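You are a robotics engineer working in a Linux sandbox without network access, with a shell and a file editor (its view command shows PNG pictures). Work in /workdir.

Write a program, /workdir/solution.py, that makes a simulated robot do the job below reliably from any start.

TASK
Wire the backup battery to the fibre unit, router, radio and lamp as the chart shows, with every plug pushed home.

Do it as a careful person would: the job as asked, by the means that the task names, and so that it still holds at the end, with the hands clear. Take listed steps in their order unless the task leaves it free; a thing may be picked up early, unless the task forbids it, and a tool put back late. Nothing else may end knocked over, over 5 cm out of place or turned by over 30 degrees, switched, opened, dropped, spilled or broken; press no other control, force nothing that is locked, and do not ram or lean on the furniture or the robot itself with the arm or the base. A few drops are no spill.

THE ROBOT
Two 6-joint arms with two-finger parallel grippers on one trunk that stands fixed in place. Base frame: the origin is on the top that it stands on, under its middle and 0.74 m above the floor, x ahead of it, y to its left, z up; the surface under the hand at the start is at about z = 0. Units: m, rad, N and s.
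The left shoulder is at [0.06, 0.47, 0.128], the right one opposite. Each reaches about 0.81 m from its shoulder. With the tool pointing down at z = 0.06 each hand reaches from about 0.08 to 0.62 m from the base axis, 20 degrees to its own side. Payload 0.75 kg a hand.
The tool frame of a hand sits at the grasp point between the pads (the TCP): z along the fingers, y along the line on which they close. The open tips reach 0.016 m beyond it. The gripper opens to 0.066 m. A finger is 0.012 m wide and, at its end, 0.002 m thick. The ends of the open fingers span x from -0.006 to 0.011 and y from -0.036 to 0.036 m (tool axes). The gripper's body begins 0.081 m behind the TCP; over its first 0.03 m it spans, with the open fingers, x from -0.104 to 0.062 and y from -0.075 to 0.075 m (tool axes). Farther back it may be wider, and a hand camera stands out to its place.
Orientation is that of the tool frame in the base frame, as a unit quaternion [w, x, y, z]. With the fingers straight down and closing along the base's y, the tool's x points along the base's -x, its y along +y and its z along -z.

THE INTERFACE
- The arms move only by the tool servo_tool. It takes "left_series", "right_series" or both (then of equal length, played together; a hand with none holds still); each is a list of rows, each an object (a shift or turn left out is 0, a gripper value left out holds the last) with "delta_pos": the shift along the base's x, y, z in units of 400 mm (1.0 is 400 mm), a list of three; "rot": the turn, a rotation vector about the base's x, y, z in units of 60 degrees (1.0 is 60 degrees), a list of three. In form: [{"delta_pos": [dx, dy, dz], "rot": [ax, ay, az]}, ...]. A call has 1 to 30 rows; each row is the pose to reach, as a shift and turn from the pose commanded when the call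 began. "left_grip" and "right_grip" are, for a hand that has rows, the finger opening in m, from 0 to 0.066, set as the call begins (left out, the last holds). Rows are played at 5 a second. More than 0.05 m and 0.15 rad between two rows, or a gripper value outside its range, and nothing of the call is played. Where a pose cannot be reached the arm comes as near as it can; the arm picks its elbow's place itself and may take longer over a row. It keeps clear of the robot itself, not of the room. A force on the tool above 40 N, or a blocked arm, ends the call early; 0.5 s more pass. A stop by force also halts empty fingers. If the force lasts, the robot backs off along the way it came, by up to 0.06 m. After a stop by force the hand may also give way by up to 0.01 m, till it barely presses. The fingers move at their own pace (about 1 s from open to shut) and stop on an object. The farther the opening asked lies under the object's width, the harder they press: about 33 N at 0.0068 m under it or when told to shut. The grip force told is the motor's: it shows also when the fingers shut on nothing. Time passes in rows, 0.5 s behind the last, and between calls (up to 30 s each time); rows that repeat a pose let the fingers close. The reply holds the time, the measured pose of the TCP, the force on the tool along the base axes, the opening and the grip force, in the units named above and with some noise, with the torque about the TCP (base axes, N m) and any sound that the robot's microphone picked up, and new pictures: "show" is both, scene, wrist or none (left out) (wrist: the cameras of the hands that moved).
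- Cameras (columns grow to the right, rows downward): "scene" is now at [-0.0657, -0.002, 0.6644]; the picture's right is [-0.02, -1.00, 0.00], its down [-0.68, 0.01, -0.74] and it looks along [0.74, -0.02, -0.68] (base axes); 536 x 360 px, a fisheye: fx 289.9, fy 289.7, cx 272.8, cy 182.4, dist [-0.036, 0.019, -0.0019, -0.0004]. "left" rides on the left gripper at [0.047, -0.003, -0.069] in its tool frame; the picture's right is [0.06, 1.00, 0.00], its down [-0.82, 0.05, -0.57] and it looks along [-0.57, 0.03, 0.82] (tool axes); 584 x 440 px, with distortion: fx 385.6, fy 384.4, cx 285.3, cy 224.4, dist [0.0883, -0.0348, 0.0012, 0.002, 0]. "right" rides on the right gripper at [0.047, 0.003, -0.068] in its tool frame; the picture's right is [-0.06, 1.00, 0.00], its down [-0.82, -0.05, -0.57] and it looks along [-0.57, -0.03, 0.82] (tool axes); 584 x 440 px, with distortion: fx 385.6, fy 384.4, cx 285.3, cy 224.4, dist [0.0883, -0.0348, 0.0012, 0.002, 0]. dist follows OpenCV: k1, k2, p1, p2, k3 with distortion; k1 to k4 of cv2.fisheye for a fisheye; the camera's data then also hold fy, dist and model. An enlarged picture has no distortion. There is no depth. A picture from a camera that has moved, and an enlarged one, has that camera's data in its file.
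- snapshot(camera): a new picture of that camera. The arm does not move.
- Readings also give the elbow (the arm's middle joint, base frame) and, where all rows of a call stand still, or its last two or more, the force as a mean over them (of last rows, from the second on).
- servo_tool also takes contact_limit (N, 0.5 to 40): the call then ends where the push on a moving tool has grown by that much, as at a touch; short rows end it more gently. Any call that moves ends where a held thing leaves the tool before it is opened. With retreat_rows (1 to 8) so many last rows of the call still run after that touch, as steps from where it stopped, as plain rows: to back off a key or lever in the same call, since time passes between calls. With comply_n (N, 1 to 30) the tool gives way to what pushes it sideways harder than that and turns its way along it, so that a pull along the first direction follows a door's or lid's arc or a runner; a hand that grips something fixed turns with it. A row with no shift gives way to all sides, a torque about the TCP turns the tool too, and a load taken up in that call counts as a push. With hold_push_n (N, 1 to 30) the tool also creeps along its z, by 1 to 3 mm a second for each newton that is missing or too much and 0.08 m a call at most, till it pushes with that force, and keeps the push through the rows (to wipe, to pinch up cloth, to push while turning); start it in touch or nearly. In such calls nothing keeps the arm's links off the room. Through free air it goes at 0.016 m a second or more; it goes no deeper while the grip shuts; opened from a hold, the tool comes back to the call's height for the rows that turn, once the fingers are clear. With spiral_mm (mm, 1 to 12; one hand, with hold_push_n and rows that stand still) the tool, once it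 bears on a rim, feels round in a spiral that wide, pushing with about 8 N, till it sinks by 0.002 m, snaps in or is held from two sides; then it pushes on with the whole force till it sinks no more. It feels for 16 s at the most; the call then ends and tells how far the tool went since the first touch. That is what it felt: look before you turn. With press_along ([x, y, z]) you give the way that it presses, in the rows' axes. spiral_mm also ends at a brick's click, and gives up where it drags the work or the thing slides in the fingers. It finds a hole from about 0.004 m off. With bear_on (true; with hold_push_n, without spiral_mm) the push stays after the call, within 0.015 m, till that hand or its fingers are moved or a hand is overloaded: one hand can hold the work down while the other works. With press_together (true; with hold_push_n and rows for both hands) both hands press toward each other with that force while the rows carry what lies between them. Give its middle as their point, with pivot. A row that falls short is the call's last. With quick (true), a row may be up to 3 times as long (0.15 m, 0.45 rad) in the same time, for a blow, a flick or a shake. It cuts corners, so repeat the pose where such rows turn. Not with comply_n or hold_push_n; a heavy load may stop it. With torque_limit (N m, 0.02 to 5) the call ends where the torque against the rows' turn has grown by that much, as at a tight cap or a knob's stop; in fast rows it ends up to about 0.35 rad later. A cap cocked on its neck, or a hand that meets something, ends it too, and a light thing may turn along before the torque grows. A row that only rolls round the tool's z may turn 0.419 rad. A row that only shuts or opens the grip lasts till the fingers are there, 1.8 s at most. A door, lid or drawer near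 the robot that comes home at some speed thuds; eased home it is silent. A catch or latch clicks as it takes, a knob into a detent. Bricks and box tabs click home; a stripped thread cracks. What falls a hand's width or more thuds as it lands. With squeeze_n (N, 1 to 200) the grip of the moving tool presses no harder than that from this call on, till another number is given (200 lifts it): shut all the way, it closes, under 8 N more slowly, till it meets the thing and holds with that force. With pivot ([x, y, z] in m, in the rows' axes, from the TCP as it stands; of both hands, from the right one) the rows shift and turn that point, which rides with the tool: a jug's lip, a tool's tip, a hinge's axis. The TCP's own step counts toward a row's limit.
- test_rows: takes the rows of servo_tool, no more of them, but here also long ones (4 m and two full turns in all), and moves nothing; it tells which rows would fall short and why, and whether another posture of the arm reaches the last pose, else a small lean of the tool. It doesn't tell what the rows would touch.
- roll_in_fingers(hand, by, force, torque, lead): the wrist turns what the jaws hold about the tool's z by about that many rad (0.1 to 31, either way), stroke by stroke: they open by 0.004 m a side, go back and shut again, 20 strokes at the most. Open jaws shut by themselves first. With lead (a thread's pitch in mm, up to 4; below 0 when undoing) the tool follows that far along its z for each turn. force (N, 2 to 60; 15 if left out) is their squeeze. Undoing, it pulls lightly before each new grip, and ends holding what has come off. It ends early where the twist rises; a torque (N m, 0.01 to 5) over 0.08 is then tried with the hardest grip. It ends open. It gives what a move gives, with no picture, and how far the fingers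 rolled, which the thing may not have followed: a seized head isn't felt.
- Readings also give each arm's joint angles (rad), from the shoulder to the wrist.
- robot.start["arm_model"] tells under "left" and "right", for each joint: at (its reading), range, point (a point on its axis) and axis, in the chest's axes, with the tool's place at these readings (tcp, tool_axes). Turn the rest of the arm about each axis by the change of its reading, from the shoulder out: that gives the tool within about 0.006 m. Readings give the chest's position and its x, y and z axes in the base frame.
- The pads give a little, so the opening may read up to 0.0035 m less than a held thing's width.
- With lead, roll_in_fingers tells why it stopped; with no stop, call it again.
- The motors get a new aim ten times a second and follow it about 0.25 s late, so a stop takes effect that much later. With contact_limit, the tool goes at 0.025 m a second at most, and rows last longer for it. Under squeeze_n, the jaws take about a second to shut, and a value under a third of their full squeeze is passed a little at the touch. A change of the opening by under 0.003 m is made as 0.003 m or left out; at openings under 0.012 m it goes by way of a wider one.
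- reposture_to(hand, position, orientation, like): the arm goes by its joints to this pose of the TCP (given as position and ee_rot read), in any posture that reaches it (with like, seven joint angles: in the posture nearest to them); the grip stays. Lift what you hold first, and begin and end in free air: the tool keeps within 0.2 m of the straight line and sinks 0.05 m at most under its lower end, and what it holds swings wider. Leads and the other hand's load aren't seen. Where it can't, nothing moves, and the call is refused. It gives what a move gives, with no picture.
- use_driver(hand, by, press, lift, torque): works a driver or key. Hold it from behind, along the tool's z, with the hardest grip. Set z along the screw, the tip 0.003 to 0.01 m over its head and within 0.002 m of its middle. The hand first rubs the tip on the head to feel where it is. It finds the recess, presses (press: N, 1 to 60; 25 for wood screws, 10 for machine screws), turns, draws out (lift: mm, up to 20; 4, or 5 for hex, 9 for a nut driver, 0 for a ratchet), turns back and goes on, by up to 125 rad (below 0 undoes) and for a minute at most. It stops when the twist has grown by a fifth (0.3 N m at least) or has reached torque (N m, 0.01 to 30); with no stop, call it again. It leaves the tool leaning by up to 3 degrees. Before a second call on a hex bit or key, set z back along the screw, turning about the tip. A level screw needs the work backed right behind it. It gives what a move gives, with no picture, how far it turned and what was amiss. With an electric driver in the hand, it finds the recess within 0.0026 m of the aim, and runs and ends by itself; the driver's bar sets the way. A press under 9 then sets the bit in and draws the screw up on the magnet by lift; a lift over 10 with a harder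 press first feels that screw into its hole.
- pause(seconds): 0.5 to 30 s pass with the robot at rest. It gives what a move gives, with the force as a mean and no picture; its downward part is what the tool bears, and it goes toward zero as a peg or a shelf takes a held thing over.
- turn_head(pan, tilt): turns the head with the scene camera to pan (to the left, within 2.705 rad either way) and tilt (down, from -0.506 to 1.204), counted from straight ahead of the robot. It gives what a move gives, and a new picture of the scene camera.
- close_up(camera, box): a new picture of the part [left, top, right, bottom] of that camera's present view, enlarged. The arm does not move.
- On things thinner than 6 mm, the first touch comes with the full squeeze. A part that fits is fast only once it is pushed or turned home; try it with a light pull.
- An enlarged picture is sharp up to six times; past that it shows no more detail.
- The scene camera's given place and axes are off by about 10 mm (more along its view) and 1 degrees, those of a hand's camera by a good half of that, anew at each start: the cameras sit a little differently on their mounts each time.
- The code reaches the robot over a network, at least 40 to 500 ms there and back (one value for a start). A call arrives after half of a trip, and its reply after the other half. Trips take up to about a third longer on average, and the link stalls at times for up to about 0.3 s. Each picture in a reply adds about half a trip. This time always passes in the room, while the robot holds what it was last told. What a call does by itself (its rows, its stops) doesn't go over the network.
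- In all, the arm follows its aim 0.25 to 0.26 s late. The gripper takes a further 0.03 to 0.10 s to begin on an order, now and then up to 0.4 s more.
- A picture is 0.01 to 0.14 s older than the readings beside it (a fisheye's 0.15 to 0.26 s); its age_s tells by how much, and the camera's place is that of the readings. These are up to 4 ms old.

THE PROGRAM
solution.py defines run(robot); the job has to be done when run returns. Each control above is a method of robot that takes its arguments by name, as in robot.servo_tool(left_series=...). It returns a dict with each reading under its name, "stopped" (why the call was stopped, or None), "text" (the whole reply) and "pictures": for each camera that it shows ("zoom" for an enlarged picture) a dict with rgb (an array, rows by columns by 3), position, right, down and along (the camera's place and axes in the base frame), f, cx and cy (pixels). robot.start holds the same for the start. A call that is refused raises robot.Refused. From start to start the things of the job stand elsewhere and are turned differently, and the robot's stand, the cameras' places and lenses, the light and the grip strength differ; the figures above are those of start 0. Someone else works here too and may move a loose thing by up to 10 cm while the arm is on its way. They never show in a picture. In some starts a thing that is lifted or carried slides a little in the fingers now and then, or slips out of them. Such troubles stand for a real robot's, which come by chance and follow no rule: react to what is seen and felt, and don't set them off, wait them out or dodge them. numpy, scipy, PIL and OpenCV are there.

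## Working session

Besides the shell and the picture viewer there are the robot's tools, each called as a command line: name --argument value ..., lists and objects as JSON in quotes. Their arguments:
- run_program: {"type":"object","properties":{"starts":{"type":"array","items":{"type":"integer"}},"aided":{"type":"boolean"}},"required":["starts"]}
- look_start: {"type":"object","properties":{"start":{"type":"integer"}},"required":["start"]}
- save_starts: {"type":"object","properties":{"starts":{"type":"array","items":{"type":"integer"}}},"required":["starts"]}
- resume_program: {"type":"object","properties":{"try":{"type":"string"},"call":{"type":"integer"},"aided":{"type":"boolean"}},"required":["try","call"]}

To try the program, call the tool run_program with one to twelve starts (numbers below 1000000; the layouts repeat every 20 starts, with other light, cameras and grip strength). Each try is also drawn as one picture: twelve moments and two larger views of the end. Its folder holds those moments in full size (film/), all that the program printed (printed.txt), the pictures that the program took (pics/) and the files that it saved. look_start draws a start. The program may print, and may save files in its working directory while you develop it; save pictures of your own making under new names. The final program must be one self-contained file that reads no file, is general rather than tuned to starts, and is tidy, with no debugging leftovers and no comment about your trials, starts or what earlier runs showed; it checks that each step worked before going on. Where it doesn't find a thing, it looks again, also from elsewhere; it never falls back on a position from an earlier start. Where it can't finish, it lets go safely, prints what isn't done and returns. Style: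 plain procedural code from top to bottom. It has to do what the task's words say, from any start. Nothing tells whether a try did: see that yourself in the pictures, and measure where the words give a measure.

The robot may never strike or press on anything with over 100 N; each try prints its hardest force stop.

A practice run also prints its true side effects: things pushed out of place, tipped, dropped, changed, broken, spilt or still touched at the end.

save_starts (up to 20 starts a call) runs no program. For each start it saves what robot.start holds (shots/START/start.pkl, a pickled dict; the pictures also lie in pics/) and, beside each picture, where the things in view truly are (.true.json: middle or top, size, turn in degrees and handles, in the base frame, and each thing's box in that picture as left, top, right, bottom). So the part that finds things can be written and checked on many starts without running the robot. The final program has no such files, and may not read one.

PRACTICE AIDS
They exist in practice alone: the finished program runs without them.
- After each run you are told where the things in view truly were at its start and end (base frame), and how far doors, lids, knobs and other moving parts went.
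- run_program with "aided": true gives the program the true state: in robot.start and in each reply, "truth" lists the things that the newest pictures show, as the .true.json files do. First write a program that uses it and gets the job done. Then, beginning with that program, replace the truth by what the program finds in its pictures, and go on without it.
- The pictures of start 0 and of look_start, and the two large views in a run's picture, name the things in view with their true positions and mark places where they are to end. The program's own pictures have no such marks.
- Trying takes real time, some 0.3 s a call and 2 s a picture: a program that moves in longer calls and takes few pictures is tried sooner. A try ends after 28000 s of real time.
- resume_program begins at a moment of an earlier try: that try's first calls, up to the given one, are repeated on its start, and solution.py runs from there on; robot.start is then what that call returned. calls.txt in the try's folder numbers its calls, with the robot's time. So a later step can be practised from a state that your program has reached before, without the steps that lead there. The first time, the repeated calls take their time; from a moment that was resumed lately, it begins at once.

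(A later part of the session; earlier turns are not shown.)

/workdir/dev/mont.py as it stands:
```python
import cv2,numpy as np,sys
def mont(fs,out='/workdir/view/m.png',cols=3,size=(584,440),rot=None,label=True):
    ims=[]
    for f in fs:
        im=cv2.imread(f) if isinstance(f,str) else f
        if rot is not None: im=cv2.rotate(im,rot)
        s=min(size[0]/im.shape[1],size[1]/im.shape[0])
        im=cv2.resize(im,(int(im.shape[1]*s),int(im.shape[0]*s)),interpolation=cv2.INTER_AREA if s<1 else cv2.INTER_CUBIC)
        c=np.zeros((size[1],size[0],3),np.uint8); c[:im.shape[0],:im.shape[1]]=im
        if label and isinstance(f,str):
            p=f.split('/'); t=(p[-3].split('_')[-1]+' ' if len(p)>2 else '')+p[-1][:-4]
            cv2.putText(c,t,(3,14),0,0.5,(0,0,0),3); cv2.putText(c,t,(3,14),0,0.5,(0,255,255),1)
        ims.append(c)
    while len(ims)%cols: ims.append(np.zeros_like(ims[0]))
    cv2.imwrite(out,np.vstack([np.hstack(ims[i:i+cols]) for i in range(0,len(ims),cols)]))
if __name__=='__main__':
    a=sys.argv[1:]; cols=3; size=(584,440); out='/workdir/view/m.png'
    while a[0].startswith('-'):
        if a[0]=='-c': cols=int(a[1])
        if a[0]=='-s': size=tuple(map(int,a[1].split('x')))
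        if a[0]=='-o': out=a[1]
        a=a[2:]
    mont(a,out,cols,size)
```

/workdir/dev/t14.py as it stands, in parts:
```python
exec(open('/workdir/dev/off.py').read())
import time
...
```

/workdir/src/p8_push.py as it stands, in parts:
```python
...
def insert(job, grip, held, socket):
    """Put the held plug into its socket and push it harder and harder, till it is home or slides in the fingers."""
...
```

```bash
cd /workdir; d=$(ls -d runs/* | tail -1); echo $d; wc $d/trace.txt; grep -v -E '^(held| sight|recognise|socket|look)' $d/trace.txt | cut -c1-200 | head -150
```

```text
runs/024_start0
  866 10407 67574 runs/024_start0/trace.txt
board 0.5216 [0.325 -0.0240 0.0420] 0.969 [0.3219 -0.0259 0.0375]
chart 0.7258 [[9 V yellow fibre unit] [12 V blue router] [USB A white radio] [USB B orange lamp]]
9 V yellow [[right 18 0] [right 14 0] [right 22 0] [right 11 0] [right 26 0] [right 8 0] [right 30 0] [right 34 0]]
fibre unit yellow [[right 18 0] [right 14 0] [right 22 0]]
12 V blue [[right 18 0] [right 14 0] [right 22 0] [right 11 0] [right 26 0] [right 30 0]]
router blue [[right 18 0] [right 14 0] [right 22 0] [right 11 0] [right 26 0] [right 30 0] [right 34 0]]
USB A white [[left 18 0] [left 14 0] [left 11 0] [right 11 0]]
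radio white [[left 30 0] [left 34 0]]
USB B orange [[left 18 0] [left 14 0] [left 22 0] [left 11 0] [left 26 0] [left 30 0] [left 34 0]]
lamp orange [[left 18 0] [left 22 0] [left 26 0] [left 30 0] [left 34 0]]
shift [0.5065 0.3241 0.0114] 75.49 to [0.5182 0.47 0.0062] 75.49 {'hand': 'left', 'facing': 0, 'pitch': 0, 'roll': 0}
pick orange round {'hand': 'left', 'facing': 0, 'pitch': 0, 'roll': 0} [0.5018 0.3338 0.0072] 76.27 0.0000 0
 down [-1.713 0.3411 -0.7558] 0.0170
shift [0.5553 0.2169 0.0131] 82.24 to [0.4282 0.47 0.0050] 82.24 {'hand': 'left', 'facing': 0, 'pitch': 0, 'roll': 0}
pick white small {'hand': 'left', 'facing': 0, 'pitch': 0, 'roll': 0} [0.5507 0.224 0.0055] 83.18 0.0000 0
 down [0.2072 0.3121 -0.3975] 0.0161
shift [0.3948 -0.3384 0.0117] -100.6 to [0.5182 -0.53 0.0062] -100.6 {'hand': 'right', 'facing': 0, 'pitch': 0, 'roll': 0}
pick yellow round {'hand': 'right', 'facing': 0, 'pitch': 0, 'roll': 0} [0.3895 -0.3378 0.0083] -99.31 0.0000 0
 down [0.4959 0.0402 -0.5498] 0.0181
shift [0.4374 -0.254 0.0091] -106.9 to [0.4282 -0.53 0.0062] -106.9 {'hand': 'right', 'facing': 0, 'pitch': 0, 'roll': 0}
pick blue round {'hand': 'right', 'facing': 0, 'pitch': 0, 'roll': 0} [0.4328 -0.2515 0.0083] -106.4 0.0000 0
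 down [-0.1601 -0.0588 -0.2144] 0.0181
== connect USB B 243.8
pick orange flat {'hand': 'left', 'facing': 180, 'pitch': 18, 'roll': 0, 'lean': 0} [0.4132 -0.0234 0.0049] -99.34 -0.0050 0
 down [1.328 -0.8648 0.634] 0.0185
SETBACK the orange plug has slid too far in the fingers
== connect USB B 287.2
SETBACK the left arm stopped: stopped in row 15 (left hand): the arm was blocked (forearm on something outside); the commanded pose is now the measured one
== connect USB B 299.4
pick orange flat {'hand': 'left', 'facing': 180, 'pitch': 18, 'roll': 0, 'lean': 0} [0.3827 0.0242 0.0032] -159.4 -0.0050 0
 down [-2.163 1.081 -7.174] 0.0166
push 0 gap 7.026 False slid [0.0450 0.0181 0.172]
push 6 gap 4.856 True slid [0.2044 0.0350 0.5068]
push 9 gap 4.668 True slid [0.3512 0.1005 0.6148]
push 12 gap 3.846 True slid [0.8808 0.3709 0.6196]
push 15 gap 3.489 True slid [1.227 0.475 0.7058]
push 18 gap 2.611 True slid [4.484 0.4895 -0.0876]
== connect USB B 354.5
inspect USB B 0.977 [-3.729 -2.06 0.132] [0.4907 -0.5232 5.414]
behind 0.0055 [-0.4092 -0.6191 2.894]
 behind 6 [1.51 -2.056 -5.202] [7.3 -0.4 2.3]
 behind 10 [3.53 -4.823 -10.66] [18 -7.6 5.2]
 behind 14 [5.013 -5.848 -13.27] [23.4 -9.8 7]
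SETBACK the left arm stopped: stopped in row 5 (left hand): the force on the tool passed its limit at 40 N (the readings are from after the stop); the commanded pose is now the measured one
== connect USB B 378.7
inspect USB B 0.4125 [2.989 -2.016 0.5501] [4.85 -8.877 5.059]
SETBACK no loose orange plug is in sight
== connect USB B 477
SETBACK no loose orange plug is in sight
== connect USB B 584.2
SETBACK no loose orange plug is in sight
== connect USB B 692
SETBACK no loose orange plug is in sight
== connect USB B 799.6
SETBACK no loose orange plug is in sight
== connect USB A 906.9
shift [0.4734 -0.103 0.0154] -80.35 to [0.3982 0.0150 0.0050] 158 {'hand': 'right', 'facing': 0, 'pitch': 0, 'roll': -10}
SETBACK the white plug is no longer where it was
== connect USB A 966.9
shift [0.4736 -0.1056 0.0155] -80.35 to [0.3982 0.0150 0.0050] 158 {'hand': 'right', 'facing': 0, 'pitch': 0, 'roll': -10}
pick white flat {'hand': 'right', 'facing': 0, 'pitch': 0, 'roll': 0} [0.4708 -0.113 0.0080] -80.3 0.0040 4
 down [1.06 -0.8273 -0.6917] 0.0176
== connect USB A 1044
shift [0.4159 -0.0037 0.0084] -175.3 to [0.3982 -0.0150 0.0050] 178.8 {'hand': 'right', 'facing': 0, 'pitch': 0, 'roll': 0}
SETBACK the white plug is no longer where it was
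== connect USB A 1080
shift [0.4163 -0.0038 0.0085] -175.3 to [0.3982 -0.0300 0.0050] 178.8 {'hand': 'right', 'facing': 0, 'pitch': 0, 'roll': 0}
pick white flat {'hand': 'right', 'facing': 0, 'pitch': 0, 'roll': 0} [0.4062 0.0067 0.0066] -176.3 0.0000 0
 down [1.616 0.4217 -1.855] 0.0165
== connect USB A 1131
pick white flat {'hand': 'right', 'facing': 180, 'pitch': 11, 'roll': 8, 'lean': 0} [0.3967 -0.0342 0.0030] -160.4 -0.0050 0
 down [0.361 -0.6625 -2.705] 0.0156
push 0 gap 7.703 False slid [0.0646 -0.0075 -0.1279]
push 6 gap 5.533 True slid [0.115 -0.0625 -0.0441]
push 9 gap 5.062 True slid [0.1445 -0.1152 0.0280]
push 12 gap 4.703 True slid [0.2887 -0.1966 0.0233]
SETBACK the right arm stopped: stopped in row 5 (right hand): the force on the tool passed its limit at 40 N (the readings are from after the stop); the commanded pose is now the measured one
== connect USB A 1186
inspect USB A 0.9759 [-3.008 2.989 3.011] [1.412 4.919 -3.946]
behind 0.0048 [1.207 1.332 -1.532]
SETBACK the right arm stopped: stopped in row 4 (right hand): the held thing left the tool; the commanded pose is now the measured one
== connect USB A 1205
inspect USB A 0.9795 [-3.113 0.5617 -0.3661] [2.891 -3.492 0.788]
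behind 0.0051 [0.8241 1.399 1.323]
 behind 6 [-0.7581 2.603 -3.345] [-5.5 -15.5 -0.1]
 behind 10 [2.823 4.559 -15.59] [23.3 18.8 0.4]
 behind 14 [2.679 5.261 -18.08] [31.9 23.8 3.5]
SETBACK the right arm stopped: stopped in row 2 (right hand): the force on the tool passed its limit at 40 N (the readings are from after the stop); the commanded pose is now the measured one
== connect USB A 1228
inspect USB A 0.9696 [-1.383 3.178 0.6371] [2.533 -1.551 -7.224]
behind 0.0053 [-0.663 1.065 0.4559]
 behind 6 [0.8701 1.686 0.0707] [20.9 18.3 0.4]
 behind 10 [0.7126 3.077 0.8705] [18.4 8.3 -0.3]
SETBACK the right arm stopped: stopped in row 5 (right hand): the force on the tool passed its limit at 40 N (the readings are from after the stop); the commanded pose is now the measured one
== connect USB A 1250
inspect USB A 0.9235 [-1.39 4.668 -0.0208] [3.155 1.08 -10.58]
behind 0.0053 [-0.1634 0.7669 2.334]
 behind 6 [0.5937 1.08 -4.056] [12.9 7.3 2.7]
 behind 10 [0.569 1.279 -4.556] [11.4 -0.8 3.1]
 behind 14 [0.53 1.475 -4.456] [14.8 -2.1 -0.5]
SETBACK the right arm stopped: stopped in row 5 (right hand): the arm was blocked; the commanded pose is now the measured one
== connect 9 V 1273
pick yellow round {'hand': 'right', 'facing': 180, 'pitch': 18, 'roll': 0, 'lean': 0} [0.4628 -0.0500 0.0037] 77.6 -0.0050 37
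 down [-2.32 -2.099 -5.226] 0.0167
push 0 gap 7.227 True slid [0.0890 0.0863 1.33]
SETBACK the right arm stopped: stopped in row 5 (right hand): the held thing left the tool; the commanded pose is now the measured one
== connect 9 V 1319
inspect 9 V 0.9879 [-1.806 0.7321 -4.601] [-9.071 -5.902 -1.157]
behind 0.0023 [-1.169 -0.5889 -0.655]
 behind 6 [0.9456 1.713 1.581] [20.3 11.2 -1]
 behind 10 [1.771 5.523 2.194] [21.2 8 0.3]
 behind 14 [3.631 12.14 3.399] [29.6 9.9 -2.8]
 behind 18 [6.999 19.28 4.647] [32.5 9.8 -4]
 behind 21 [36.64 17.82 -1.467] [19.9 5.5 -6.9]
 behind 1 [38.25 19.04 3.491] [13.8 11.7 -2.4]
== connect 9 V 1345
inspect 9 V 0.225 [-4.852 2.458 7.237] [-11.13 -6.293 -8.671]
shift [0.3547 -0.0611 0.0067] 83.95 to [0.4732 -0.0900 0.0062] -158 {'hand': 'right', 'facing': 0, 'pitch': 0, 'roll': 0}
pick yellow round {'hand': 'right', 'facing': 0, 'pitch': 0, 'roll': 20} [0.3489 -0.0654 0.0019] 84.41 0.0000 0
SETBACK the yellow plug lies otherwise than it seemed to
== connect 9 V 1368
shift [0.3547 -0.0608 0.0067] 83.99 to [0.4732 -0.0900 0.0062] -158 {'hand': 'right', 'facing': 0, 'pitch': 0, 'roll': 0}
pick yellow round {'hand': 'right', 'facing': 0, 'pitch': 0, 'roll': 20} [0.3491 -0.0650 0.0019] 84.32 0.0000 0
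SETBACK the yellow plug lies otherwise than it seemed to
== connect 9 V 1396
shift [0.3549 -0.0610 0.0072] 84.1 to [0.4732 -0.0900 0.0062] -158 {'hand': 'right', 'facing': 0, 'pitch': 0, 'roll': 0}
pick yellow round {'hand': 'right', 'facing': 0, 'pitch': 0, 'roll': 20} [0.3491 -0.0649 0.0020] 84.44 0.0000 0
SETBACK the yellow plug lies otherwise than it seemed to
== connect 9 V 1424
shift [0.3547 -0.0608 0.0067] 84.12 to [0.4732 -0.0900 0.0062] -158 {'hand': 'right', 'facing': 180, 'pitch': 0, 'roll': 0}
pick yellow round {'hand': 'right', 'facing': 180, 'pitch': 0, 'roll': -20} [0.35 -0.0645 0.0030] 83.73 0.0000 0
SETBACK the yellow plug lies otherwise than it seemed to
== connect 9 V 1449
shift [0.3549 -0.0611 0.0067] 83.99 to [0.4732 -0.0900 0.0062] -158 {'hand': 'right', 'facing': 0, 'pitch': 0, 'roll': 0}
pick yellow round {'hand': 'right', 'facing': 0, 'pitch': 0, 'roll': 20} [0.3491 -0.0650 0.0018] 84.39 0.0000 0
SETBACK the yellow plug lies otherwise than it seemed to
== connect 9 V 1473
shift [0.3548 -0.0609 0.0067] 84.03 to [0.4732 -0.0900 0.0062] -158 {'hand': 'right', 'facing': 0, 'pitch': 0, 'roll': 0}
pick yellow round {'hand': 'right', 'facing': 0, 'pitch': 0, 'roll': 20} [0.3491 -0.0651 0.0020] 84.46 0.0000 0
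SETBACK the yellow plug lies otherwise than it seemed to
== connect 9 V 1501
shift [0.3547 -0.0608 0.0067] 84 to [0.4732 -0.0900 0.0062] -158 {'hand': 'right', 'facing': 0, 'pitch': 0, 'roll': 0}
pick yellow round {'hand': 'right', 'facing': 0, 'pitch': 0, 'roll': 20} [0.349 -0.0650 0.0017] 84.56 0.0000 0
SETBACK the yellow plug lies otherwise than it seemed to
== connect 12 V 1529
pick blue round {'hand': 'right', 'facing': 180, 'pitch': 18, 'roll': 0, 'lean': 0} [0.4304 -0.0393 0.0036] 78.82 -0.0050 0
 down [-0.2157 -0.1119 0.0074] 0.0170
push 0 gap 6.179 True slid [-0.0192 0.0098 0.0563]
push 6 gap 4.395 True slid [0.0605 0.0126 0.3419]
push 9 gap 1.984 True slid [0.2147 0.0014 0.1782]
```

```bash
cd /workdir; d=runs/024_start0; grep -v -E '^(held| sight|recognise|socket|look)' $d/trace.txt | cut -c1-170 | sed -n '151,260p' | grep -v '^ down' | head -90; echo; awk '/== connect USB B 243/,/== connect USB B 477/' $d/trace.txt | grep -v -E '^(look|recog)' | cut -c1-190
```

```text
push 12 gap -0.3065 True slid [0.3992 0.0033 -0.0827]
== connect 12 V 1587
inspect 12 V 0.9783 [3.058 0.9888 -0.8386] [-9.02 3.436 -0.3545]
== connect router 1589
shift [0.4457 -0.4726 0.0135] -98.26 to [0.4282 -0.235 0.0062] 159.6 {'hand': 'right', 'facing': 0, 'pitch': 0, 'roll': 0}
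pick blue round {'hand': 'right', 'facing': 0, 'pitch': 0, 'roll': 0} [0.4433 -0.4699 0.0084] -96.99 0.0000 0
== connect router 1629
pick blue round {'hand': 'right', 'facing': 180, 'pitch': 18, 'roll': 0, 'lean': 0} [0.4288 -0.2456 0.0039] 154.3 -0.0050 0
push 0 gap 4.076 False slid [0.229 0.0317 -0.4754]
push 0 gap 8.077 False slid [0.1965 0.0685 -0.4578]
push 6 gap 4.785 True slid [0.2882 0.0059 -0.2966]
push 9 gap 0.0797 True slid [0.2404 0.0036 -0.1816]
push 12 gap 0.1119 True slid [0.4307 -0.0223 -0.4307]
== connect router 1701
inspect router 0.9658 [2.673 2.485 -0.7618] [-8.671 1.254 -0.988]
== connect fibre unit 1703
shift [0.5218 -0.4304 0.0088] -96.1 to [0.4282 -0.39 0.0062] 159 {'hand': 'right', 'facing': 0, 'pitch': 0, 'roll': 0}
pick yellow round {'hand': 'right', 'facing': 0, 'pitch': 0, 'roll': 0} [0.5211 -0.426 0.0075] -95.71 0.0000 0
== connect fibre unit 1739
pick yellow round {'hand': 'right', 'facing': 180, 'pitch': 18, 'roll': -20, 'lean': 0} [0.43 -0.3964 0.0111] -161.3 -0.0050 2
push 0 gap 1.226 True slid [-0.0214 -0.0128 0.0437]
push 6 gap 0.5175 True slid [0.1989 -0.0412 0.1318]
push 9 gap -0.6068 True slid [1.115 -0.0900 0.4841]
== connect fibre unit 1796
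inspect fibre unit 0.5955 [3.287 5.281 -11.14] [0.7749 -11.8 11.95]
pick yellow round {'hand': 'right', 'facing': 180, 'pitch': 18, 'roll': -10, 'lean': 0} [0.3458 -0.3822 0.0139] -167.5 -0.0050 1
push 0 gap 4.755 True slid [-0.0121 0.0128 0.0247]
push 6 gap -4.119 True slid [-0.0727 0.0107 0.1399]
SETBACK the socket of the fibre unit is not in sight
== connect fibre unit 1844
inspect fibre unit 0.6051 [2.193 9.349 -18.35] [26.16 -4.155 17.58]
pick yellow round {'hand': 'right', 'facing': 180, 'pitch': 18, 'roll': -10, 'lean': 0} [0.3484 -0.3854 0.0093] -164 -0.0050 1
push 0 gap 1.919 True slid [-0.165 0.0030 0.3063]
push 6 gap 1.658 True slid [-0.211 -0.0161 0.4203]
push 9 gap 1.218 True slid [0.1542 -0.0355 0.4935]
push 12 gap -0.1643 True slid [1.87 -0.0102 0.0876]
== connect fibre unit 1894
inspect fibre unit 0.6132 [3.009 6.746 -11.04] [26.15 -10.61 13.22]
pick yellow round {'hand': 'right', 'facing': 180, 'pitch': 18, 'roll': -10, 'lean': 0} [0.3452 -0.3785 0.0138] -169.2 -0.0050 2
SETBACK the socket of the fibre unit is not in sight
== connect fibre unit 1933
pick yellow round {'hand': 'right', 'facing': 180, 'pitch': 18, 'roll': -10, 'lean': 0} [0.4102 -0.3749 0.0088] -173.8 -0.0050 1
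push 0 gap 4.35 True slid [-0.0490 -0.0311 0.0945]
push 6 gap 1.454 True slid [0.0131 -0.0653 0.0877]
push 9 gap 0.9641 True slid [0.4187 -0.1099 0.139]
push 12 gap -0.5707 True slid [1.973 -0.1136 0.3097]
== connect fibre unit 1984
inspect fibre unit 0.9913 [-4.801 2.687 -12.26] [12.75 -10.55 8.66]
pick yellow round {'hand': 'right', 'facing': 180, 'pitch': 18, 'roll': -10, 'lean': 0} [0.3448 -0.3691 0.0135] -171.8 -0.0050 1
push 0 gap 2.543 True slid [-0.1491 -0.0302 0.2474]
push 6 gap 2.479 True slid [-0.0977 -0.0538 0.2018]
push 9 gap 2.348 True slid [-0.0050 -0.0980 0.2437]
push 12 gap 1.292 True slid [2.538 -0.0621 -0.2791]
push 15 gap -2.085 True slid [6.274 -0.0138 -1.715]
== connect fibre unit 2039
inspect fibre unit 0.7507 [-3.059 0.404 -11.71] [4.934 -12.03 5.344]
pick yellow round {'hand': 'right', 'facing': 180, 'pitch': 18, 'roll': 0, 'lean': 0} [0.342 -0.3593 0.0110] -176.5 -0.0050 7
SETBACK the socket of the fibre unit is not in sight
== connect fibre unit 2078
pick yellow round {'hand': 'right', 'facing': 180, 'pitch': 18, 'roll': 0, 'lean': 0} [0.4085 -0.3644 0.0063] 179.2 -0.0050 0
SETBACK the socket of the fibre unit is not in sight
== connect radio 2114
shift [0.4406 0.3835 0.0080] 104.7 to [0.4432 0.175 0.0050] -161.2 {'hand': 'left', 'facing': 0, 'pitch': 0, 'roll': 0}
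pick white small {'hand': 'left', 'facing': 0, 'pitch': 0, 'roll': 0} [0.4343 0.3827 0.0061] 105.1 0.0000 0
== connect radio 2162
pick white small {'hand': 'left', 'facing': 180, 'pitch': 30, 'roll': 0, 'lean': 0} [0.4449 0.1904 0.0012] 173.9 -0.0050 0
SETBACK the white plug has slid too far in the fingers
== connect radio 2201
pick white small {'hand': 'left', 'facing': 180, 'pitch': 30, 'roll': 0, 'lean': 0} [0.4122 0.1746 0.0006] -179.8 -0.0050 0
SETBACK the white plug has slid too far in the fingers
== connect radio 2236
pick white small {'hand': 'left', 'facing': 180, 'pitch': 30, 'roll': 0, 'lean': 0} [0.4109 0.1753 0.0004] 179.7 -0.0050 0
SETBACK the white plug has slid too far in the fingers
== connect radio 2270
pick white small {'hand': 'left', 'facing': 180, 'pitch': 30, 'roll': 0, 'lean': 0} [0.4128 0.1753 0.0004] -180 -0.0050 0
SETBACK the white plug has slid too far in the fingers
== connect radio 2305
pick white small {'hand': 'left', 'facing': 180, 'pitch': 30, 'roll': 0, 'lean': 0} [0.4128 0.1749 0.0006] 179.9 -0.0050 0
SETBACK the white plug has slid too far in the fingers
== connect radio 2340
pick white small {'hand': 'left', 'facing': 180, 'pitch': 30, 'roll': 0, 'lean': 0} [0.4119 0.1754 0.0004] 179.5 -0.0050 0
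SETBACK the white plug has slid too far in the fingers
== connect radio 2375
pick white small {'hand': 'left', 'facing': 180, 'pitch': 30, 'roll': 0, 'lean': 0} [0.4126 0.1746 0.0006] -179.5 -0.0050 0
SETBACK the white plug has slid too far in the fingers
== connect radio 2410
pick white small {'hand': 'left', 'facing': 180, 'pitch': 30, 'roll': 0, 'lean': 0} [0.4117 0.1751 0.0005] 179.3 -0.0050 0
SETBACK the white plug has slid too far in the fingers
== connect lamp 2445
shift [0.5202 0.4536 0.0185] 79.09 to [0.4432 0.33 0.0062] -158 {'hand': 'left', 'facing': 0, 'pitch': 0, 'roll': 0}

== connect USB B 243.8
pick orange flat {'hand': 'left', 'facing': 180, 'pitch': 18, 'roll': 0, 'lean': 0} [0.4132 -0.0234 0.0049] -99.34 -0.0050 0
 down [1.328 -0.8648 0.634] 0.0185
held 0.9477 [-2.429 0.1527 14] [-24.45 0.5003 20.62] [-1.158 16.72 -0.7084] 0.0159
held 0.9511 [-2.544 0.1751 13.97] [-24.73 0.6319 20.01] [-1.285 15.23 -0.98] 0.0159
 sight 0.7292 miss [-27.14 0.6852 -0.1555] gap 38.89 [-0.2338 -5.972 -0.0714] at [314 47.41 37.35] [-0.1311 -4.485 0.4877] F [0.8 0.1 3.9]
held 0.9586 [-2.457 0.1527 13.81] [-24.62 0.6102 19.93] [-1.32 15.45 -0.9746] 0.0159
SETBACK the orange plug has slid too far in the fingers
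== connect USB B 287.2
SETBACK the left arm stopped: stopped in row 15 (left hand): the arm was blocked (forearm on something outside); the commanded pose is now the measured one
== connect USB B 299.4
pick orange flat {'hand': 'left', 'facing': 180, 'pitch': 18, 'roll': 0, 'lean': 0} [0.3827 0.0242 0.0032] -159.4 -0.0050 0
 down [-2.163 1.081 -7.174] 0.0166
held 0.9421 [0.0288 0.1464 21.61] [-21.97 0.524 28.32] [-0.5515 16.96 -0.8725] 0.0156
held 0.9497 [0.0374 0.1638 21.6] [-21.95 0.5942 28.33] [-0.5763 17.03 -1.002] 0.0156
 sight 0.7074 miss [-25.67 2.331 7.357] gap 24.22 [0.6383 -4.312 0.0139] at [315.1 47.22 37.45] [0.0107 -3.93 0.4562] F [1.3 -1.2 2.8]
held 0.9499 [0.0290 0.1699 21.63] [-21.96 0.5957 28.34] [-0.5943 16.99 -0.9878] 0.0156
 sight 0.7038 miss [-16.65 2.773 6.085] gap 17.91 [1.001 -5.15 0.7285] at [315.3 47.29 38.57] [0.352 -8.628 -0.2176] F [12.8 -14.9 -0.8]
 sight 0.6861 miss [-9.158 1.219 1.171] gap 16.65 [-0.3532 -0.0236 -0.2681] at [315.1 47.11 39.46] [0.2157 -8.468 -0.2777] F [11.7 -13.6 -0.6]
 sight 0.6717 miss [-5.427 0.8381 -0.3525] gap 14.97 [0.0355 -0.2879 0.4849] at [315 47.18 39.69] [0.2348 -8.412 -0.3217] F [11.2 -13.2 -1.2]
 sight 0.6867 miss [-2.551 0.6103 0.536] gap 10.9 [-0.0447 -0.0608 -0.2362] at [314.8 47.12 39.86] [0.2245 -8.374 -0.3298] F [10.6 -13.4 -2]
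 sight 0.6429 miss [-0.6087 -0.6197 -0.5847] gap 10.51 [-0.6124 -0.5826 0.2138] at [314.7 47.32 39.61] [0.2697 -8.359 -0.4044] F [-3.8 6.4 -0.1]
 sight 0.712 miss [-0.6382 1.512 0.6813] gap 8.951 [0.2063 -0.5402 -0.2548] at [314.6 47.24 39.87] [0.2693 -8.327 -0.3616] F [7 -9.7 -2.8]
 sight 0.7093 miss [-4.613 1.328 2.998] gap 9.865 [0.0595 0.3294 -0.3137] at [314.8 47.36 39.54] [0.2298 -8.322 -0.3292] F [1 -2.2 -5.7]
held 0.9408 [0.0740 0.188 21.8] [-21.85 0.5992 28.74] [-0.538 17.57 -0.9576] 0.0156
 sight 0.7043 miss [1.689 1.033 0.0838] gap 7.026 [0.2483 0.6843 0.5847] at [314.8 47.17 39.88] [0.2722 -8.305 -0.35] F [10.7 -13.8 -0.4]
push 0 gap 7.026 False slid [0.0450 0.0181 0.172]
held 0.9516 [0.2335 0.2048 22.13] [-21.52 0.588 29.6] [-0.6088 18.95 -0.8706] 0.0156
 sight 0.9066 miss [3.665 0.1348 0.0394] gap 4.856 [0.1178 1.608 0.6044] at [314.7 46.99 39.87] [0.3108 -8.298 -0.3831] F [11.6 -7.3 -1.2]
push 6 gap 4.856 True slid [0.2044 0.0350 0.5068]
held 0.9533 [0.3802 0.2704 22.24] [-21.25 0.7247 30.05] [-0.874 19.86 -1.002] 0.0156
 sight 0.8999 miss [3.601 0.0789 0.0550] gap 4.668 [0.423 2.48 0.8801] at [314.8 46.73 39.82] [0.2947 -8.295 -0.3913] F [22.1 -17.8 0.0000]
push 9 gap 4.668 True slid [0.3512 0.1005 0.6148]
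held 0.9602 [0.9098 0.5408 22.25] [-20.5 1.568 30.59] [-1.689 21.31 -2.303] 0.0159
 sight 0.915 miss [4.293 0.0418 -0.1113] gap 3.846 [0.718 3.672 2.457] at [314.8 46.41 39.99] [0.2226 -8.309 -0.3125] F [24.2 -16 2.1]
push 12 gap 3.846 True slid [0.8808 0.3709 0.6196]
held 0.9583 [1.256 0.6449 22.33] [-19.97 1.929 31.1] [-1.754 22.47 -2.936] 0.0159
 sight 0.8947 miss [4.299 0.0070 -0.0818] gap 3.489 [0.6774 4.859 3.343] at [314.8 46.38 39.81] [0.1795 -8.319 -0.2793] F [28.8 -19.4 2.9]
push 15 gap 3.489 True slid [1.227 0.475 0.7058]
held 0.9304 [4.513 0.6594 21.54] [-15.94 2.556 31.88] [-2.227 26.86 -4.377] 0.0159
 sight 0.9295 miss [4.268 0.9721 -0.1301] gap 2.611 [1.033 8.572 4.967] at [314.8 47.13 39.58] [0.2529 -8.321 -0.3063] F [29.1 -15.7 4]
push 18 gap 2.611 True slid [4.484 0.4895 -0.0876]
== connect USB B 354.5
inspect USB B 0.977 [-3.729 -2.06 0.132] [0.4907 -0.5232 5.414]
 sight 0.7895 miss [3.218 0.0544 0.6382] gap 5.253 [0.0941 -0.5437 5.296] at [314.9 47.1 39.21] [0.374 -8.303 -0.1839] F [0.6 -0.3 3.7]
behind 0.0055 [-0.4092 -0.6191 2.894]
 behind 6 [1.51 -2.056 -5.202] [7.3 -0.4 2.3]
 behind 10 [3.53 -4.823 -10.66] [18 -7.6 5.2]
 behind 14 [5.013 -5.848 -13.27] [23.4 -9.8 7]
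SETBACK the left arm stopped: stopped in row 5 (left hand): the force on the tool passed its limit at 40 N (the readings are from after the stop); the commanded pose is now the measured one
== connect USB B 378.7
inspect USB B 0.4125 [2.989 -2.016 0.5501] [4.85 -8.877 5.059]
SETBACK no loose orange plug is in sight
== connect USB B 477
```

```bash
cd /workdir; d=runs/024_start0; ls $d/pics/*.png | wc -l; ls $d/pics | sed -n '200,206p'; cat $d/pics/$(ls $d/pics | grep json | sed -n 100p); echo; awk '$2>280 && $2<380' $d/calls.txt | tr '\n' ';'; ls $d/pics/*.png | xargs -n1 basename | sed 's/.png//' | sort -n | sed -n '60,150p' | tr '\n' ' '; ls $d/film
```

```text
622
1151_zoom.png
1153_zoom.json
1153_zoom.png
1154_zoom.json
1154_zoom.png
1156_zoom.json
1156_zoom.png
{"position": [0.4084, -0.3708, 0.0943], "right": [-0.0267, -0.9964, 0.0813], "down": [-0.6338, 0.0798, 0.7694], "along": [-0.7731, -0.031, -0.6336], "f": 2144.2, "cx": 331.4, "cy": 166.8, "age_s": 0.047}
150 280.3 s servo_tool;151 280.4 s close_up;152 283.5 s servo_tool;153 285.3 s servo_tool;154 287.2 s servo_tool;155 290.9 s servo_tool;156 291.1 s snapshot;157 292.1 s close_up;158 295.9 s servo_tool;159 297.6 s servo_tool;160 299.4 s servo_tool;161 302.7 s servo_tool;162 302.8 s snapshot;163 303.7 s close_up;164 307.8 s servo_tool;165 308.0 s snapshot;166 308.2 s close_up;167 310.5 s servo_tool;168 310.6 s close_up;169 312.8 s servo_tool;170 314.3 s servo_tool;171 316.1 s servo_tool;172 318.0 s servo_tool;173 320.1 s servo_tool;174 320.2 s close_up;175 322.8 s servo_tool;176 323.0 s close_up;177 323.2 s close_up;178 325.4 s servo_tool;179 325.5 s close_up;180 325.8 s close_up;181 327.7 s servo_tool;182 327.9 s close_up;183 329.4 s servo_tool;184 329.6 s close_up;185 330.9 s servo_tool;186 331.1 s close_up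;187 332.5 s servo_tool;188 332.6 s close_up;189 334.0 s servo_tool;190 334.1 s close_up;191 335.5 s servo_tool;192 335.6 s close_up;193 337.8 s servo_tool;194 337.9 s close_up;195 338.2 s close_up;196 339.9 s servo_tool;197 340.1 s close_up;198 340.3 s close_up;199 342.1 s servo_tool;200 342.2 s close_up;201 342.4 s close_up;202 344.2 s servo_tool;203 344.3 s close_up;204 344.5 s close_up;205 346.2 s servo_tool;206 346.4 s close_up;207 346.6 s close_up;208 348.4 s servo_tool;209 348.5 s close_up;210 348.8 s close_up;211 350.6 s servo_tool;212 352.4 s servo_tool;213 354.5 s servo_tool;214 356.1 s servo_tool;215 356.3 s close_up;216 356.6 s close_up;217 358.6 s servo_tool;218 360.6 s servo_tool;219 362.2 s servo_tool;220 363.9 s servo_tool;221 366.0 s servo_tool;222 367.6 s servo_tool;223 369.3 s servo_tool;224 370.9 s servo_tool;225 372.7 s servo_tool;226 374.0 s servo_tool;227 376.9 s servo_tool;228 378.7 s servo_tool;209_zoom 211_zoom 212_zoom 214_zoom 215_zoom 217_zoom 220_zoom 222_zoom 224_zoom 226_zoom 228_zoom 230_zoom 231_zoom 233_zoom 234_zoom 236_zoom 237_zoom 239_zoom 240_zoom 242_zoom 243_zoom 246_zoom 247_zoom 252_zoom 253_zoom 268_zoom 270_left 271_zoom 278_right 279_zoom 285_left 289_right 294_left 295_zoom 299_right 305_left 306_zoom 312_right 321_left 322_zoom 328_right 329_zoom 335_left 339_right 344_left 345_zoom 349_right 354_left 355_zoom 362_right 370_left 371_zoom 378_right 379_zoom 384_left 389_right 393_left 394_zoom 398_right 404_left 405_zoom 411_right 419_left 420_zoom 427_right 428_zoom 433_left 437_right 442_left 443_zoom 447_right 452_left 453_zoom 460_right 468_left 469_zoom 475_right 476_zoom 482_left 486_right 490_left 491_zoom 495_right 501_left 502_zoom 508_right 516_left 523_right 524_zoom 530_left 535_right 00_0s.png
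01_77s.png
02_130s.png
03_266s.png
04_512s.png
05_712s.png
06_977s.png
07_1205s.png
08_1648s.png
09_2246s.png
10_2492s.png
11_2829s.png
```

```bash
cd /workdir; cat > dev/pv.py <<'E'
# pv.py RUN [-c n] [-s WxH] t0:t1 ... | t ...   -> montage of the program's pictures by robot time
import sys,glob,os,cv2,numpy as np
sys.path.insert(0,'/workdir/dev')
from mont import mont
def listing(run):
    d=glob.glob('/workdir/runs/%s*'%run)[0]
    fs=sorted([f for f in glob.glob(d+'/pics/*.png') if not os.path.basename(f).startswith('000_')],key=lambda f:int(os.path.basename(f).split('_')[0]))
    calls=[l.split() for l in open(d+'/calls.txt') if l.split()[-1] in('snapshot','close_up')]
    return [(float(c[1]),int(c[0]),f) for c,f in zip(calls[-len(fs):],fs)]
if __name__=='__main__':
    a=sys.argv[1:]; L=listing(a[0]); a=a[1:]; cols=4; size=(438,330)
    while a[0].startswith('-'):
        if a[0]=='-c': cols=int(a[1])
        if a[0]=='-s': size=tuple(map(int,a[1].split('x')))
        a=a[2:]
    sel=[]
    for x in a:
        if ':' in x:
            p=[float(v) for v in x.split(':')]; sel+=[l for l in L if p[0]<=l[0]<=p[1]][::int(p[2]) if len(p)>2 else 1]
        else: sel.append(min(L,key=lambda l:abs(l[0]-float(x))))
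    ims=[]
    for t,c,f in sel:
        im=cv2.resize(cv2.imread(f),size,interpolation=cv2.INTER_AREA); s='%.1f c%d %s'%(t,c,os.path.basename(f)[:-4])
        cv2.putText(im,s,(3,14),0,0.5,(0,0,0),3); cv2.putText(im,s,(3,14),0,0.5,(0,255,255),1); ims.append(im)
    if os.path.exists('/workdir/view/m.png'): os.remove('/workdir/view/m.png')
    mont(ims,cols=cols,size=size)
E
python3 dev/pv.py 024 291.1 302.8 308.2 310.6 320.2 323.2 325.8 332.6 338.2 342.4 348.5 348.8 356.3 356.6 380.5 383
```

```text
(no output)
```

View /workdir/view/m.png

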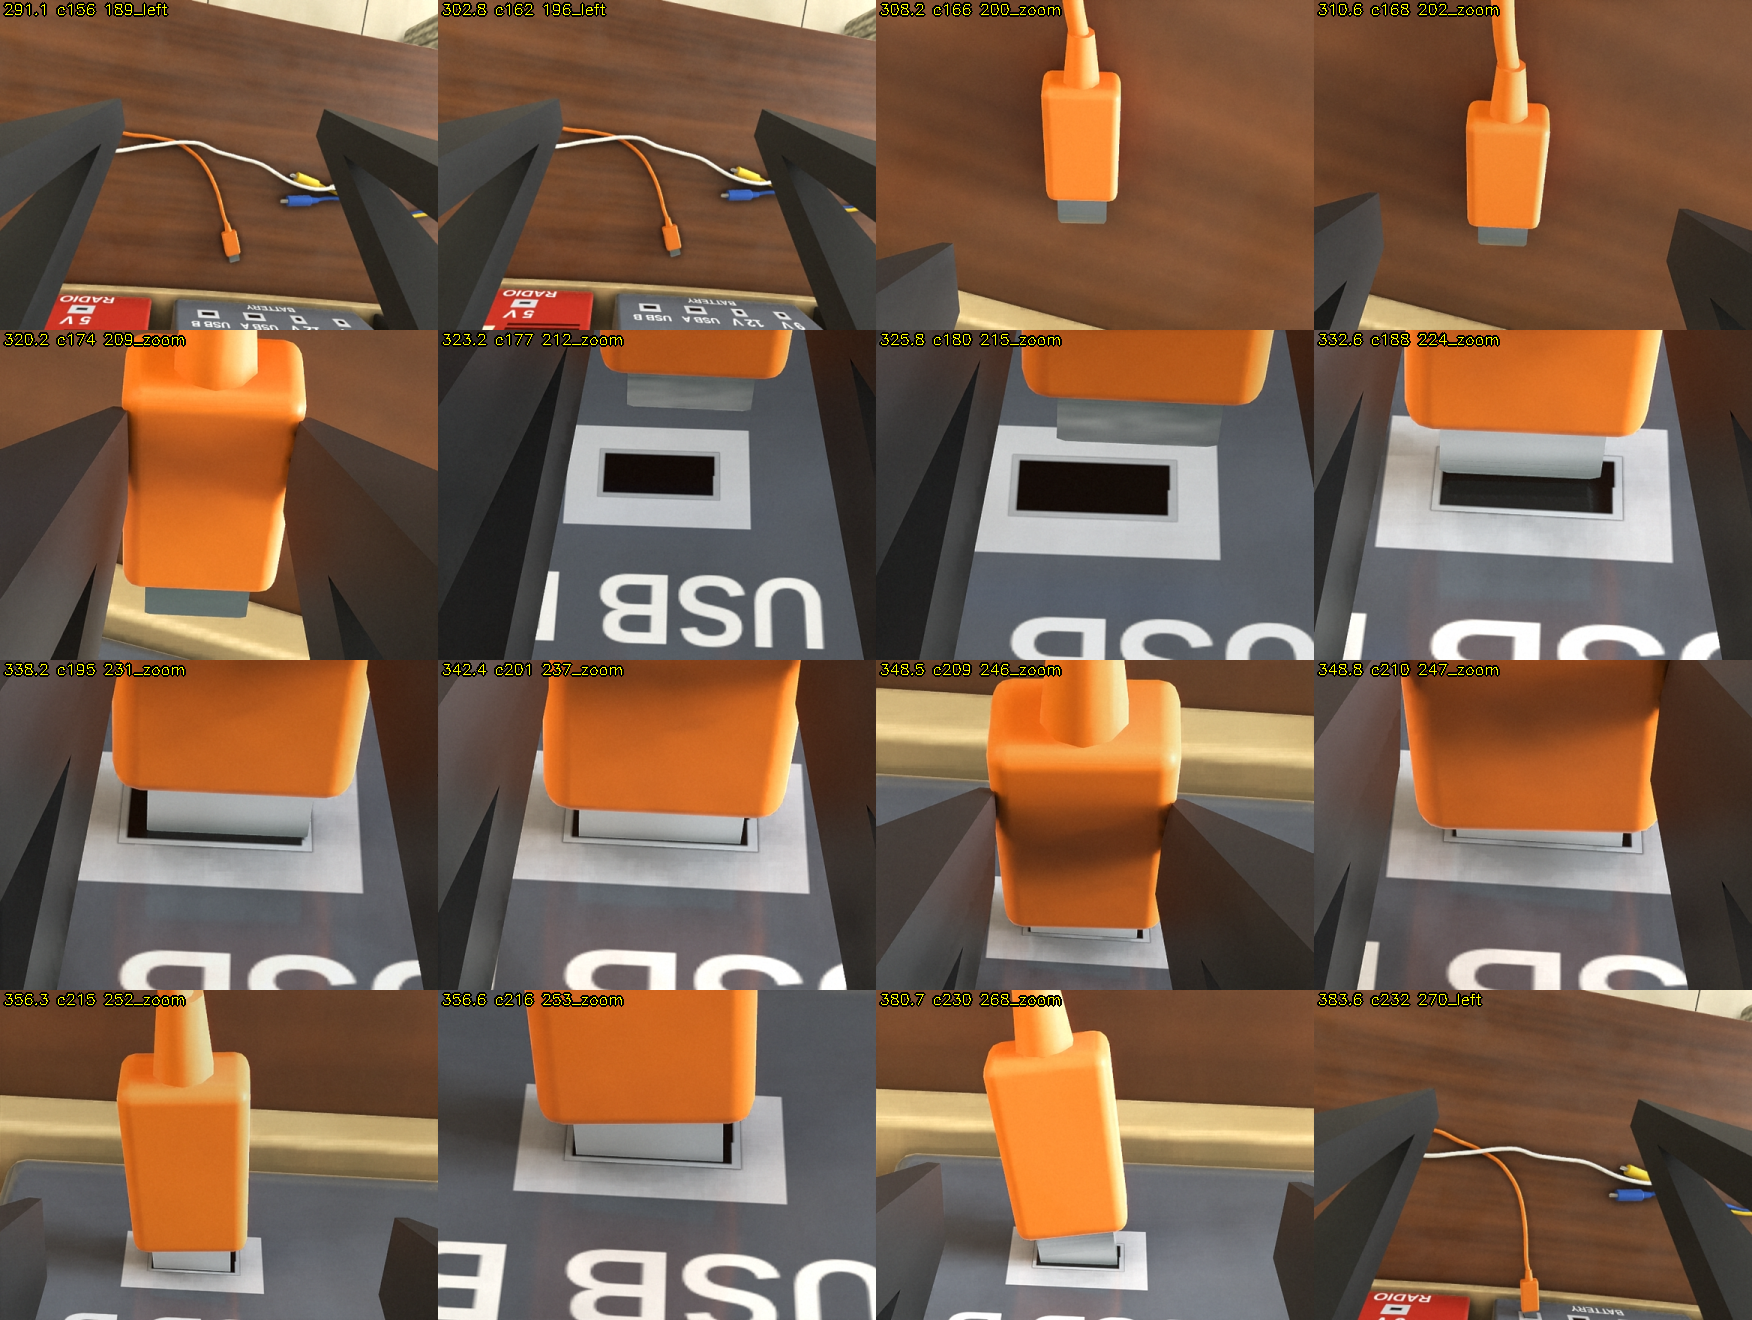

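```bash
cd /workdir; awk '/== connect fibre unit 1739/,/== connect fibre unit 1796/' runs/024_start0/trace.txt | grep -E '^( sight|push)' | cut -c1-170;  awk '/== connect USB A 1131/,/== connect USB A 1205/' runs/024_start0/trace.txt | grep -E '^( sight|push|held)' | cut -c1-170; python3 dev/pv.py 024 -s 400x300 1768:1799
```

```text
 sight 0.5268 miss [-17.38 1.745 -1.28] gap 31.65 [-3.592 -4.726 -1.578] at [320.3 -381.1 23.96] [-3.543 -4.56 1.771] F [1.5 0.5 4.6]
 sight 0.5583 miss [-15.35 2.079 3.604] gap 18.53 [-0.2293 2.587 0.3919] at [320.9 -377.9 24.87] [-3.49 -2.061 1.341] F [10.2 3.2 -2.1]
 sight 0.5299 miss [-7.067 1.809 -0.9799] gap 18.31 [0.3097 -0.8963 -0.2852] at [321.1 -375.6 24.63] [-3.518 -2.354 1.302] F [-7.5 -2.4 0.5]
 sight 0.4433 miss [-5.654 -3.933 2.223] gap 11.58 [-0.2268 0.3592 0.0279] at [321.2 -377.9 25.15] [-3.516 -2.35 1.299] F [10.1 2.7 -2.5]
 sight 0.5025 miss [-2.311 -1.561 1.364] gap 9.672 [-0.2575 -0.1928 0.2016] at [321.2 -377.9 25.28] [-3.518 -2.36 1.297] F [8.7 3.2 -3.5]
 sight 0.5236 miss [-2.243 -0.5812 1.327] gap 9.634 [0.0651 -0.0959 -0.0284] at [321.2 -377.8 25.39] [-3.559 -2.362 1.292] F [8.2 3.8 -2.6]
 sight 0.5258 miss [-2.228 -0.4645 1.33] gap 9.588 [0.0515 -0.0332 -0.2487] at [321.1 -377.9 25.04] [-3.603 -2.373 1.319] F [9 2.6 -3.3]
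 sight 0.499 miss [-0.5965 -1.294 -0.729] gap 11.2 [-0.3186 -0.5721 0.1472] at [321.1 -377.8 24.92] [-3.608 -2.366 1.324] F [0.4 0.2 3.2]
 sight 0.8162 miss [3.666 -1.425 3.329] gap 1.226 [-0.3304 -0.0583 0.0433] at [321.1 -378.2 25.3] [-3.548 -2.364 1.363] F [10.1 2.8 -3.3]
push 0 gap 1.226 True slid [-0.0214 -0.0128 0.0437]
 sight 0.8393 miss [3.889 -1.47 3.361] gap 0.5175 [-0.1379 1.616 -0.7238] at [321 -378 25.37] [-3.569 -2.364 1.352] F [20.1 2.7 -8.2]
push 6 gap 0.5175 True slid [0.1989 -0.0412 0.1318]
 sight 0.7351 miss [3.603 -1.426 3.493] gap -0.6068 [0.0287 6.149 -1.537] at [321.1 -378.3 25.39] [-3.568 -2.365 1.353] F [24.7 4.1 -3.7]
push 9 gap -0.6068 True slid [1.115 -0.0900 0.4841]
held 0.9629 [-2.475 0.2325 15.79] [-25.15 0.2488 19.64] [-5.422 9.612 0.4153] 0.0161
held 0.961 [-2.531 0.2341 15.91] [-25.22 0.2952 19.68] [-5.305 9.426 0.2845] 0.0161
 sight 0.7227 miss [-24.2 -1.1 0.0625] gap 34.26 [-3.073 -3.386 0.4884] at [317.6 6.942 38.6] [-2.829 -3.353 -0.0526] F [2.3 3.3 4.3]
held 0.9571 [-2.512 0.2386 15.88] [-25.2 0.2963 19.65] [-5.295 9.432 0.2926] 0.0161
 sight 0.7045 miss [-15.55 -1.364 -0.7136] gap 25.57 [-0.2067 -0.2019 0.4458] at [317.6 7.104 39.54] [-2.697 -3.255 -0.0423] F [9.5 13.7 -2.4]
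 sight 0.6833 miss [-8.91 -0.5726 0.9284] gap 16.77 [-0.0194 -0.0261 -0.0384] at [317.6 6.828 39.67] [-2.666 -3.172 -0.0365] F [14.1 20.1 -0.5]
 sight 0.7876 miss [-4.099 -0.7672 0.4042] gap 12.67 [0.2393 -0.1917 -0.0224] at [317.5 7.08 39.72] [-2.662 -3.147 -0.0122] F [13.8 20.1 -0.6]
 sight 0.8084 miss [-3.352 -1.172 0.9503] gap 11.3 [0.0241 -0.2507 -0.0883] at [317.3 6.889 39.61] [-2.655 -3.035 0.0261] F [13.1 18.8 -0.3]
 sight 0.8509 miss [-1.65 -0.4152 1.116] gap 9.365 [0.0793 0.0420 0.0219] at [317.2 6.848 39.79] [-2.587 -2.756 -0.0157] F [10.5 16 -0.9]
 sight 0.8539 miss [-1.35 -1.36 1.253] gap 8.848 [-0.2099 0.3162 0.2723] at [317.2 7.227 39.67] [-2.569 -2.409 -0.0867] F [-6.3 -9.6 -0.4]
 sight 0.868 miss [-0.794 -2.336 1.912] gap 7.595 [-0.1456 0.2525 0.2456] at [317.1 6.922 39.81] [-2.559 -2.101 -0.1652] F [-9 -12.1 -1]
held 0.9627 [-2.448 0.2312 15.75] [-25.12 0.2724 19.62] [-4.902 9.694 0.3127] 0.0161
 sight 0.9002 miss [1.106 -0.6183 0.0787] gap 7.703 [-0.3986 0.3879 -0.6853] at [316.9 6.864 39.4] [-2.492 -1.794 -0.1656] F [14.1 19.4 -0.9]
push 0 gap 7.703 False slid [0.0646 -0.0075 -0.1279]
held 0.9589 [-2.397 0.1762 15.83] [-25.02 0.0845 19.96] [-4.259 10.33 0.6151] 0.0161
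 sight 0.906 miss [3.412 0.1409 -0.0265] gap 5.533 [-0.926 0.3211 -0.9376] at [317.3 6.816 40] [-2.425 -2.094 -0.2146] F [5.7 -1.9 -4.4]
push 6 gap 5.533 True slid [0.115 -0.0625 -0.0441]
held 0.9576 [-2.368 0.1235 15.91] [-24.96 -0.0406 20.2] [-3.88 10.73 0.7761] 0.0161
 sight 0.9016 miss [3.879 0.1085 -0.1022] gap 5.062 [-1.355 0.6567 -1.418] at [317.2 6.647 39.83] [-2.396 -2.107 -0.2063] F [15.1 6.9 -5.3]
push 9 gap 5.062 True slid [0.1445 -0.1152 0.0280]
held 0.96 [-2.223 0.0420 15.9] [-24.75 -0.3254 20.55] [-3.459 11.63 1.275] 0.0161
 sight 0.9043 miss [4.074 0.0231 -0.1688] gap 4.703 [-1.706 1.555 -2.564] at [317.4 6.666 39.69] [-2.376 -2.106 -0.2283] F [12.9 3 -7.8]
push 12 gap 4.703 True slid [0.2887 -0.1966 0.0233]
 sight 0.6718 miss [3.895 -0.0061 -0.8562] gap 4.697 [-1.074 4.96 -3.234] at [318.9 5.712 40.34] [-0.8759 0.0201 -0.6819] F [9.3 14.6 2.5]
```

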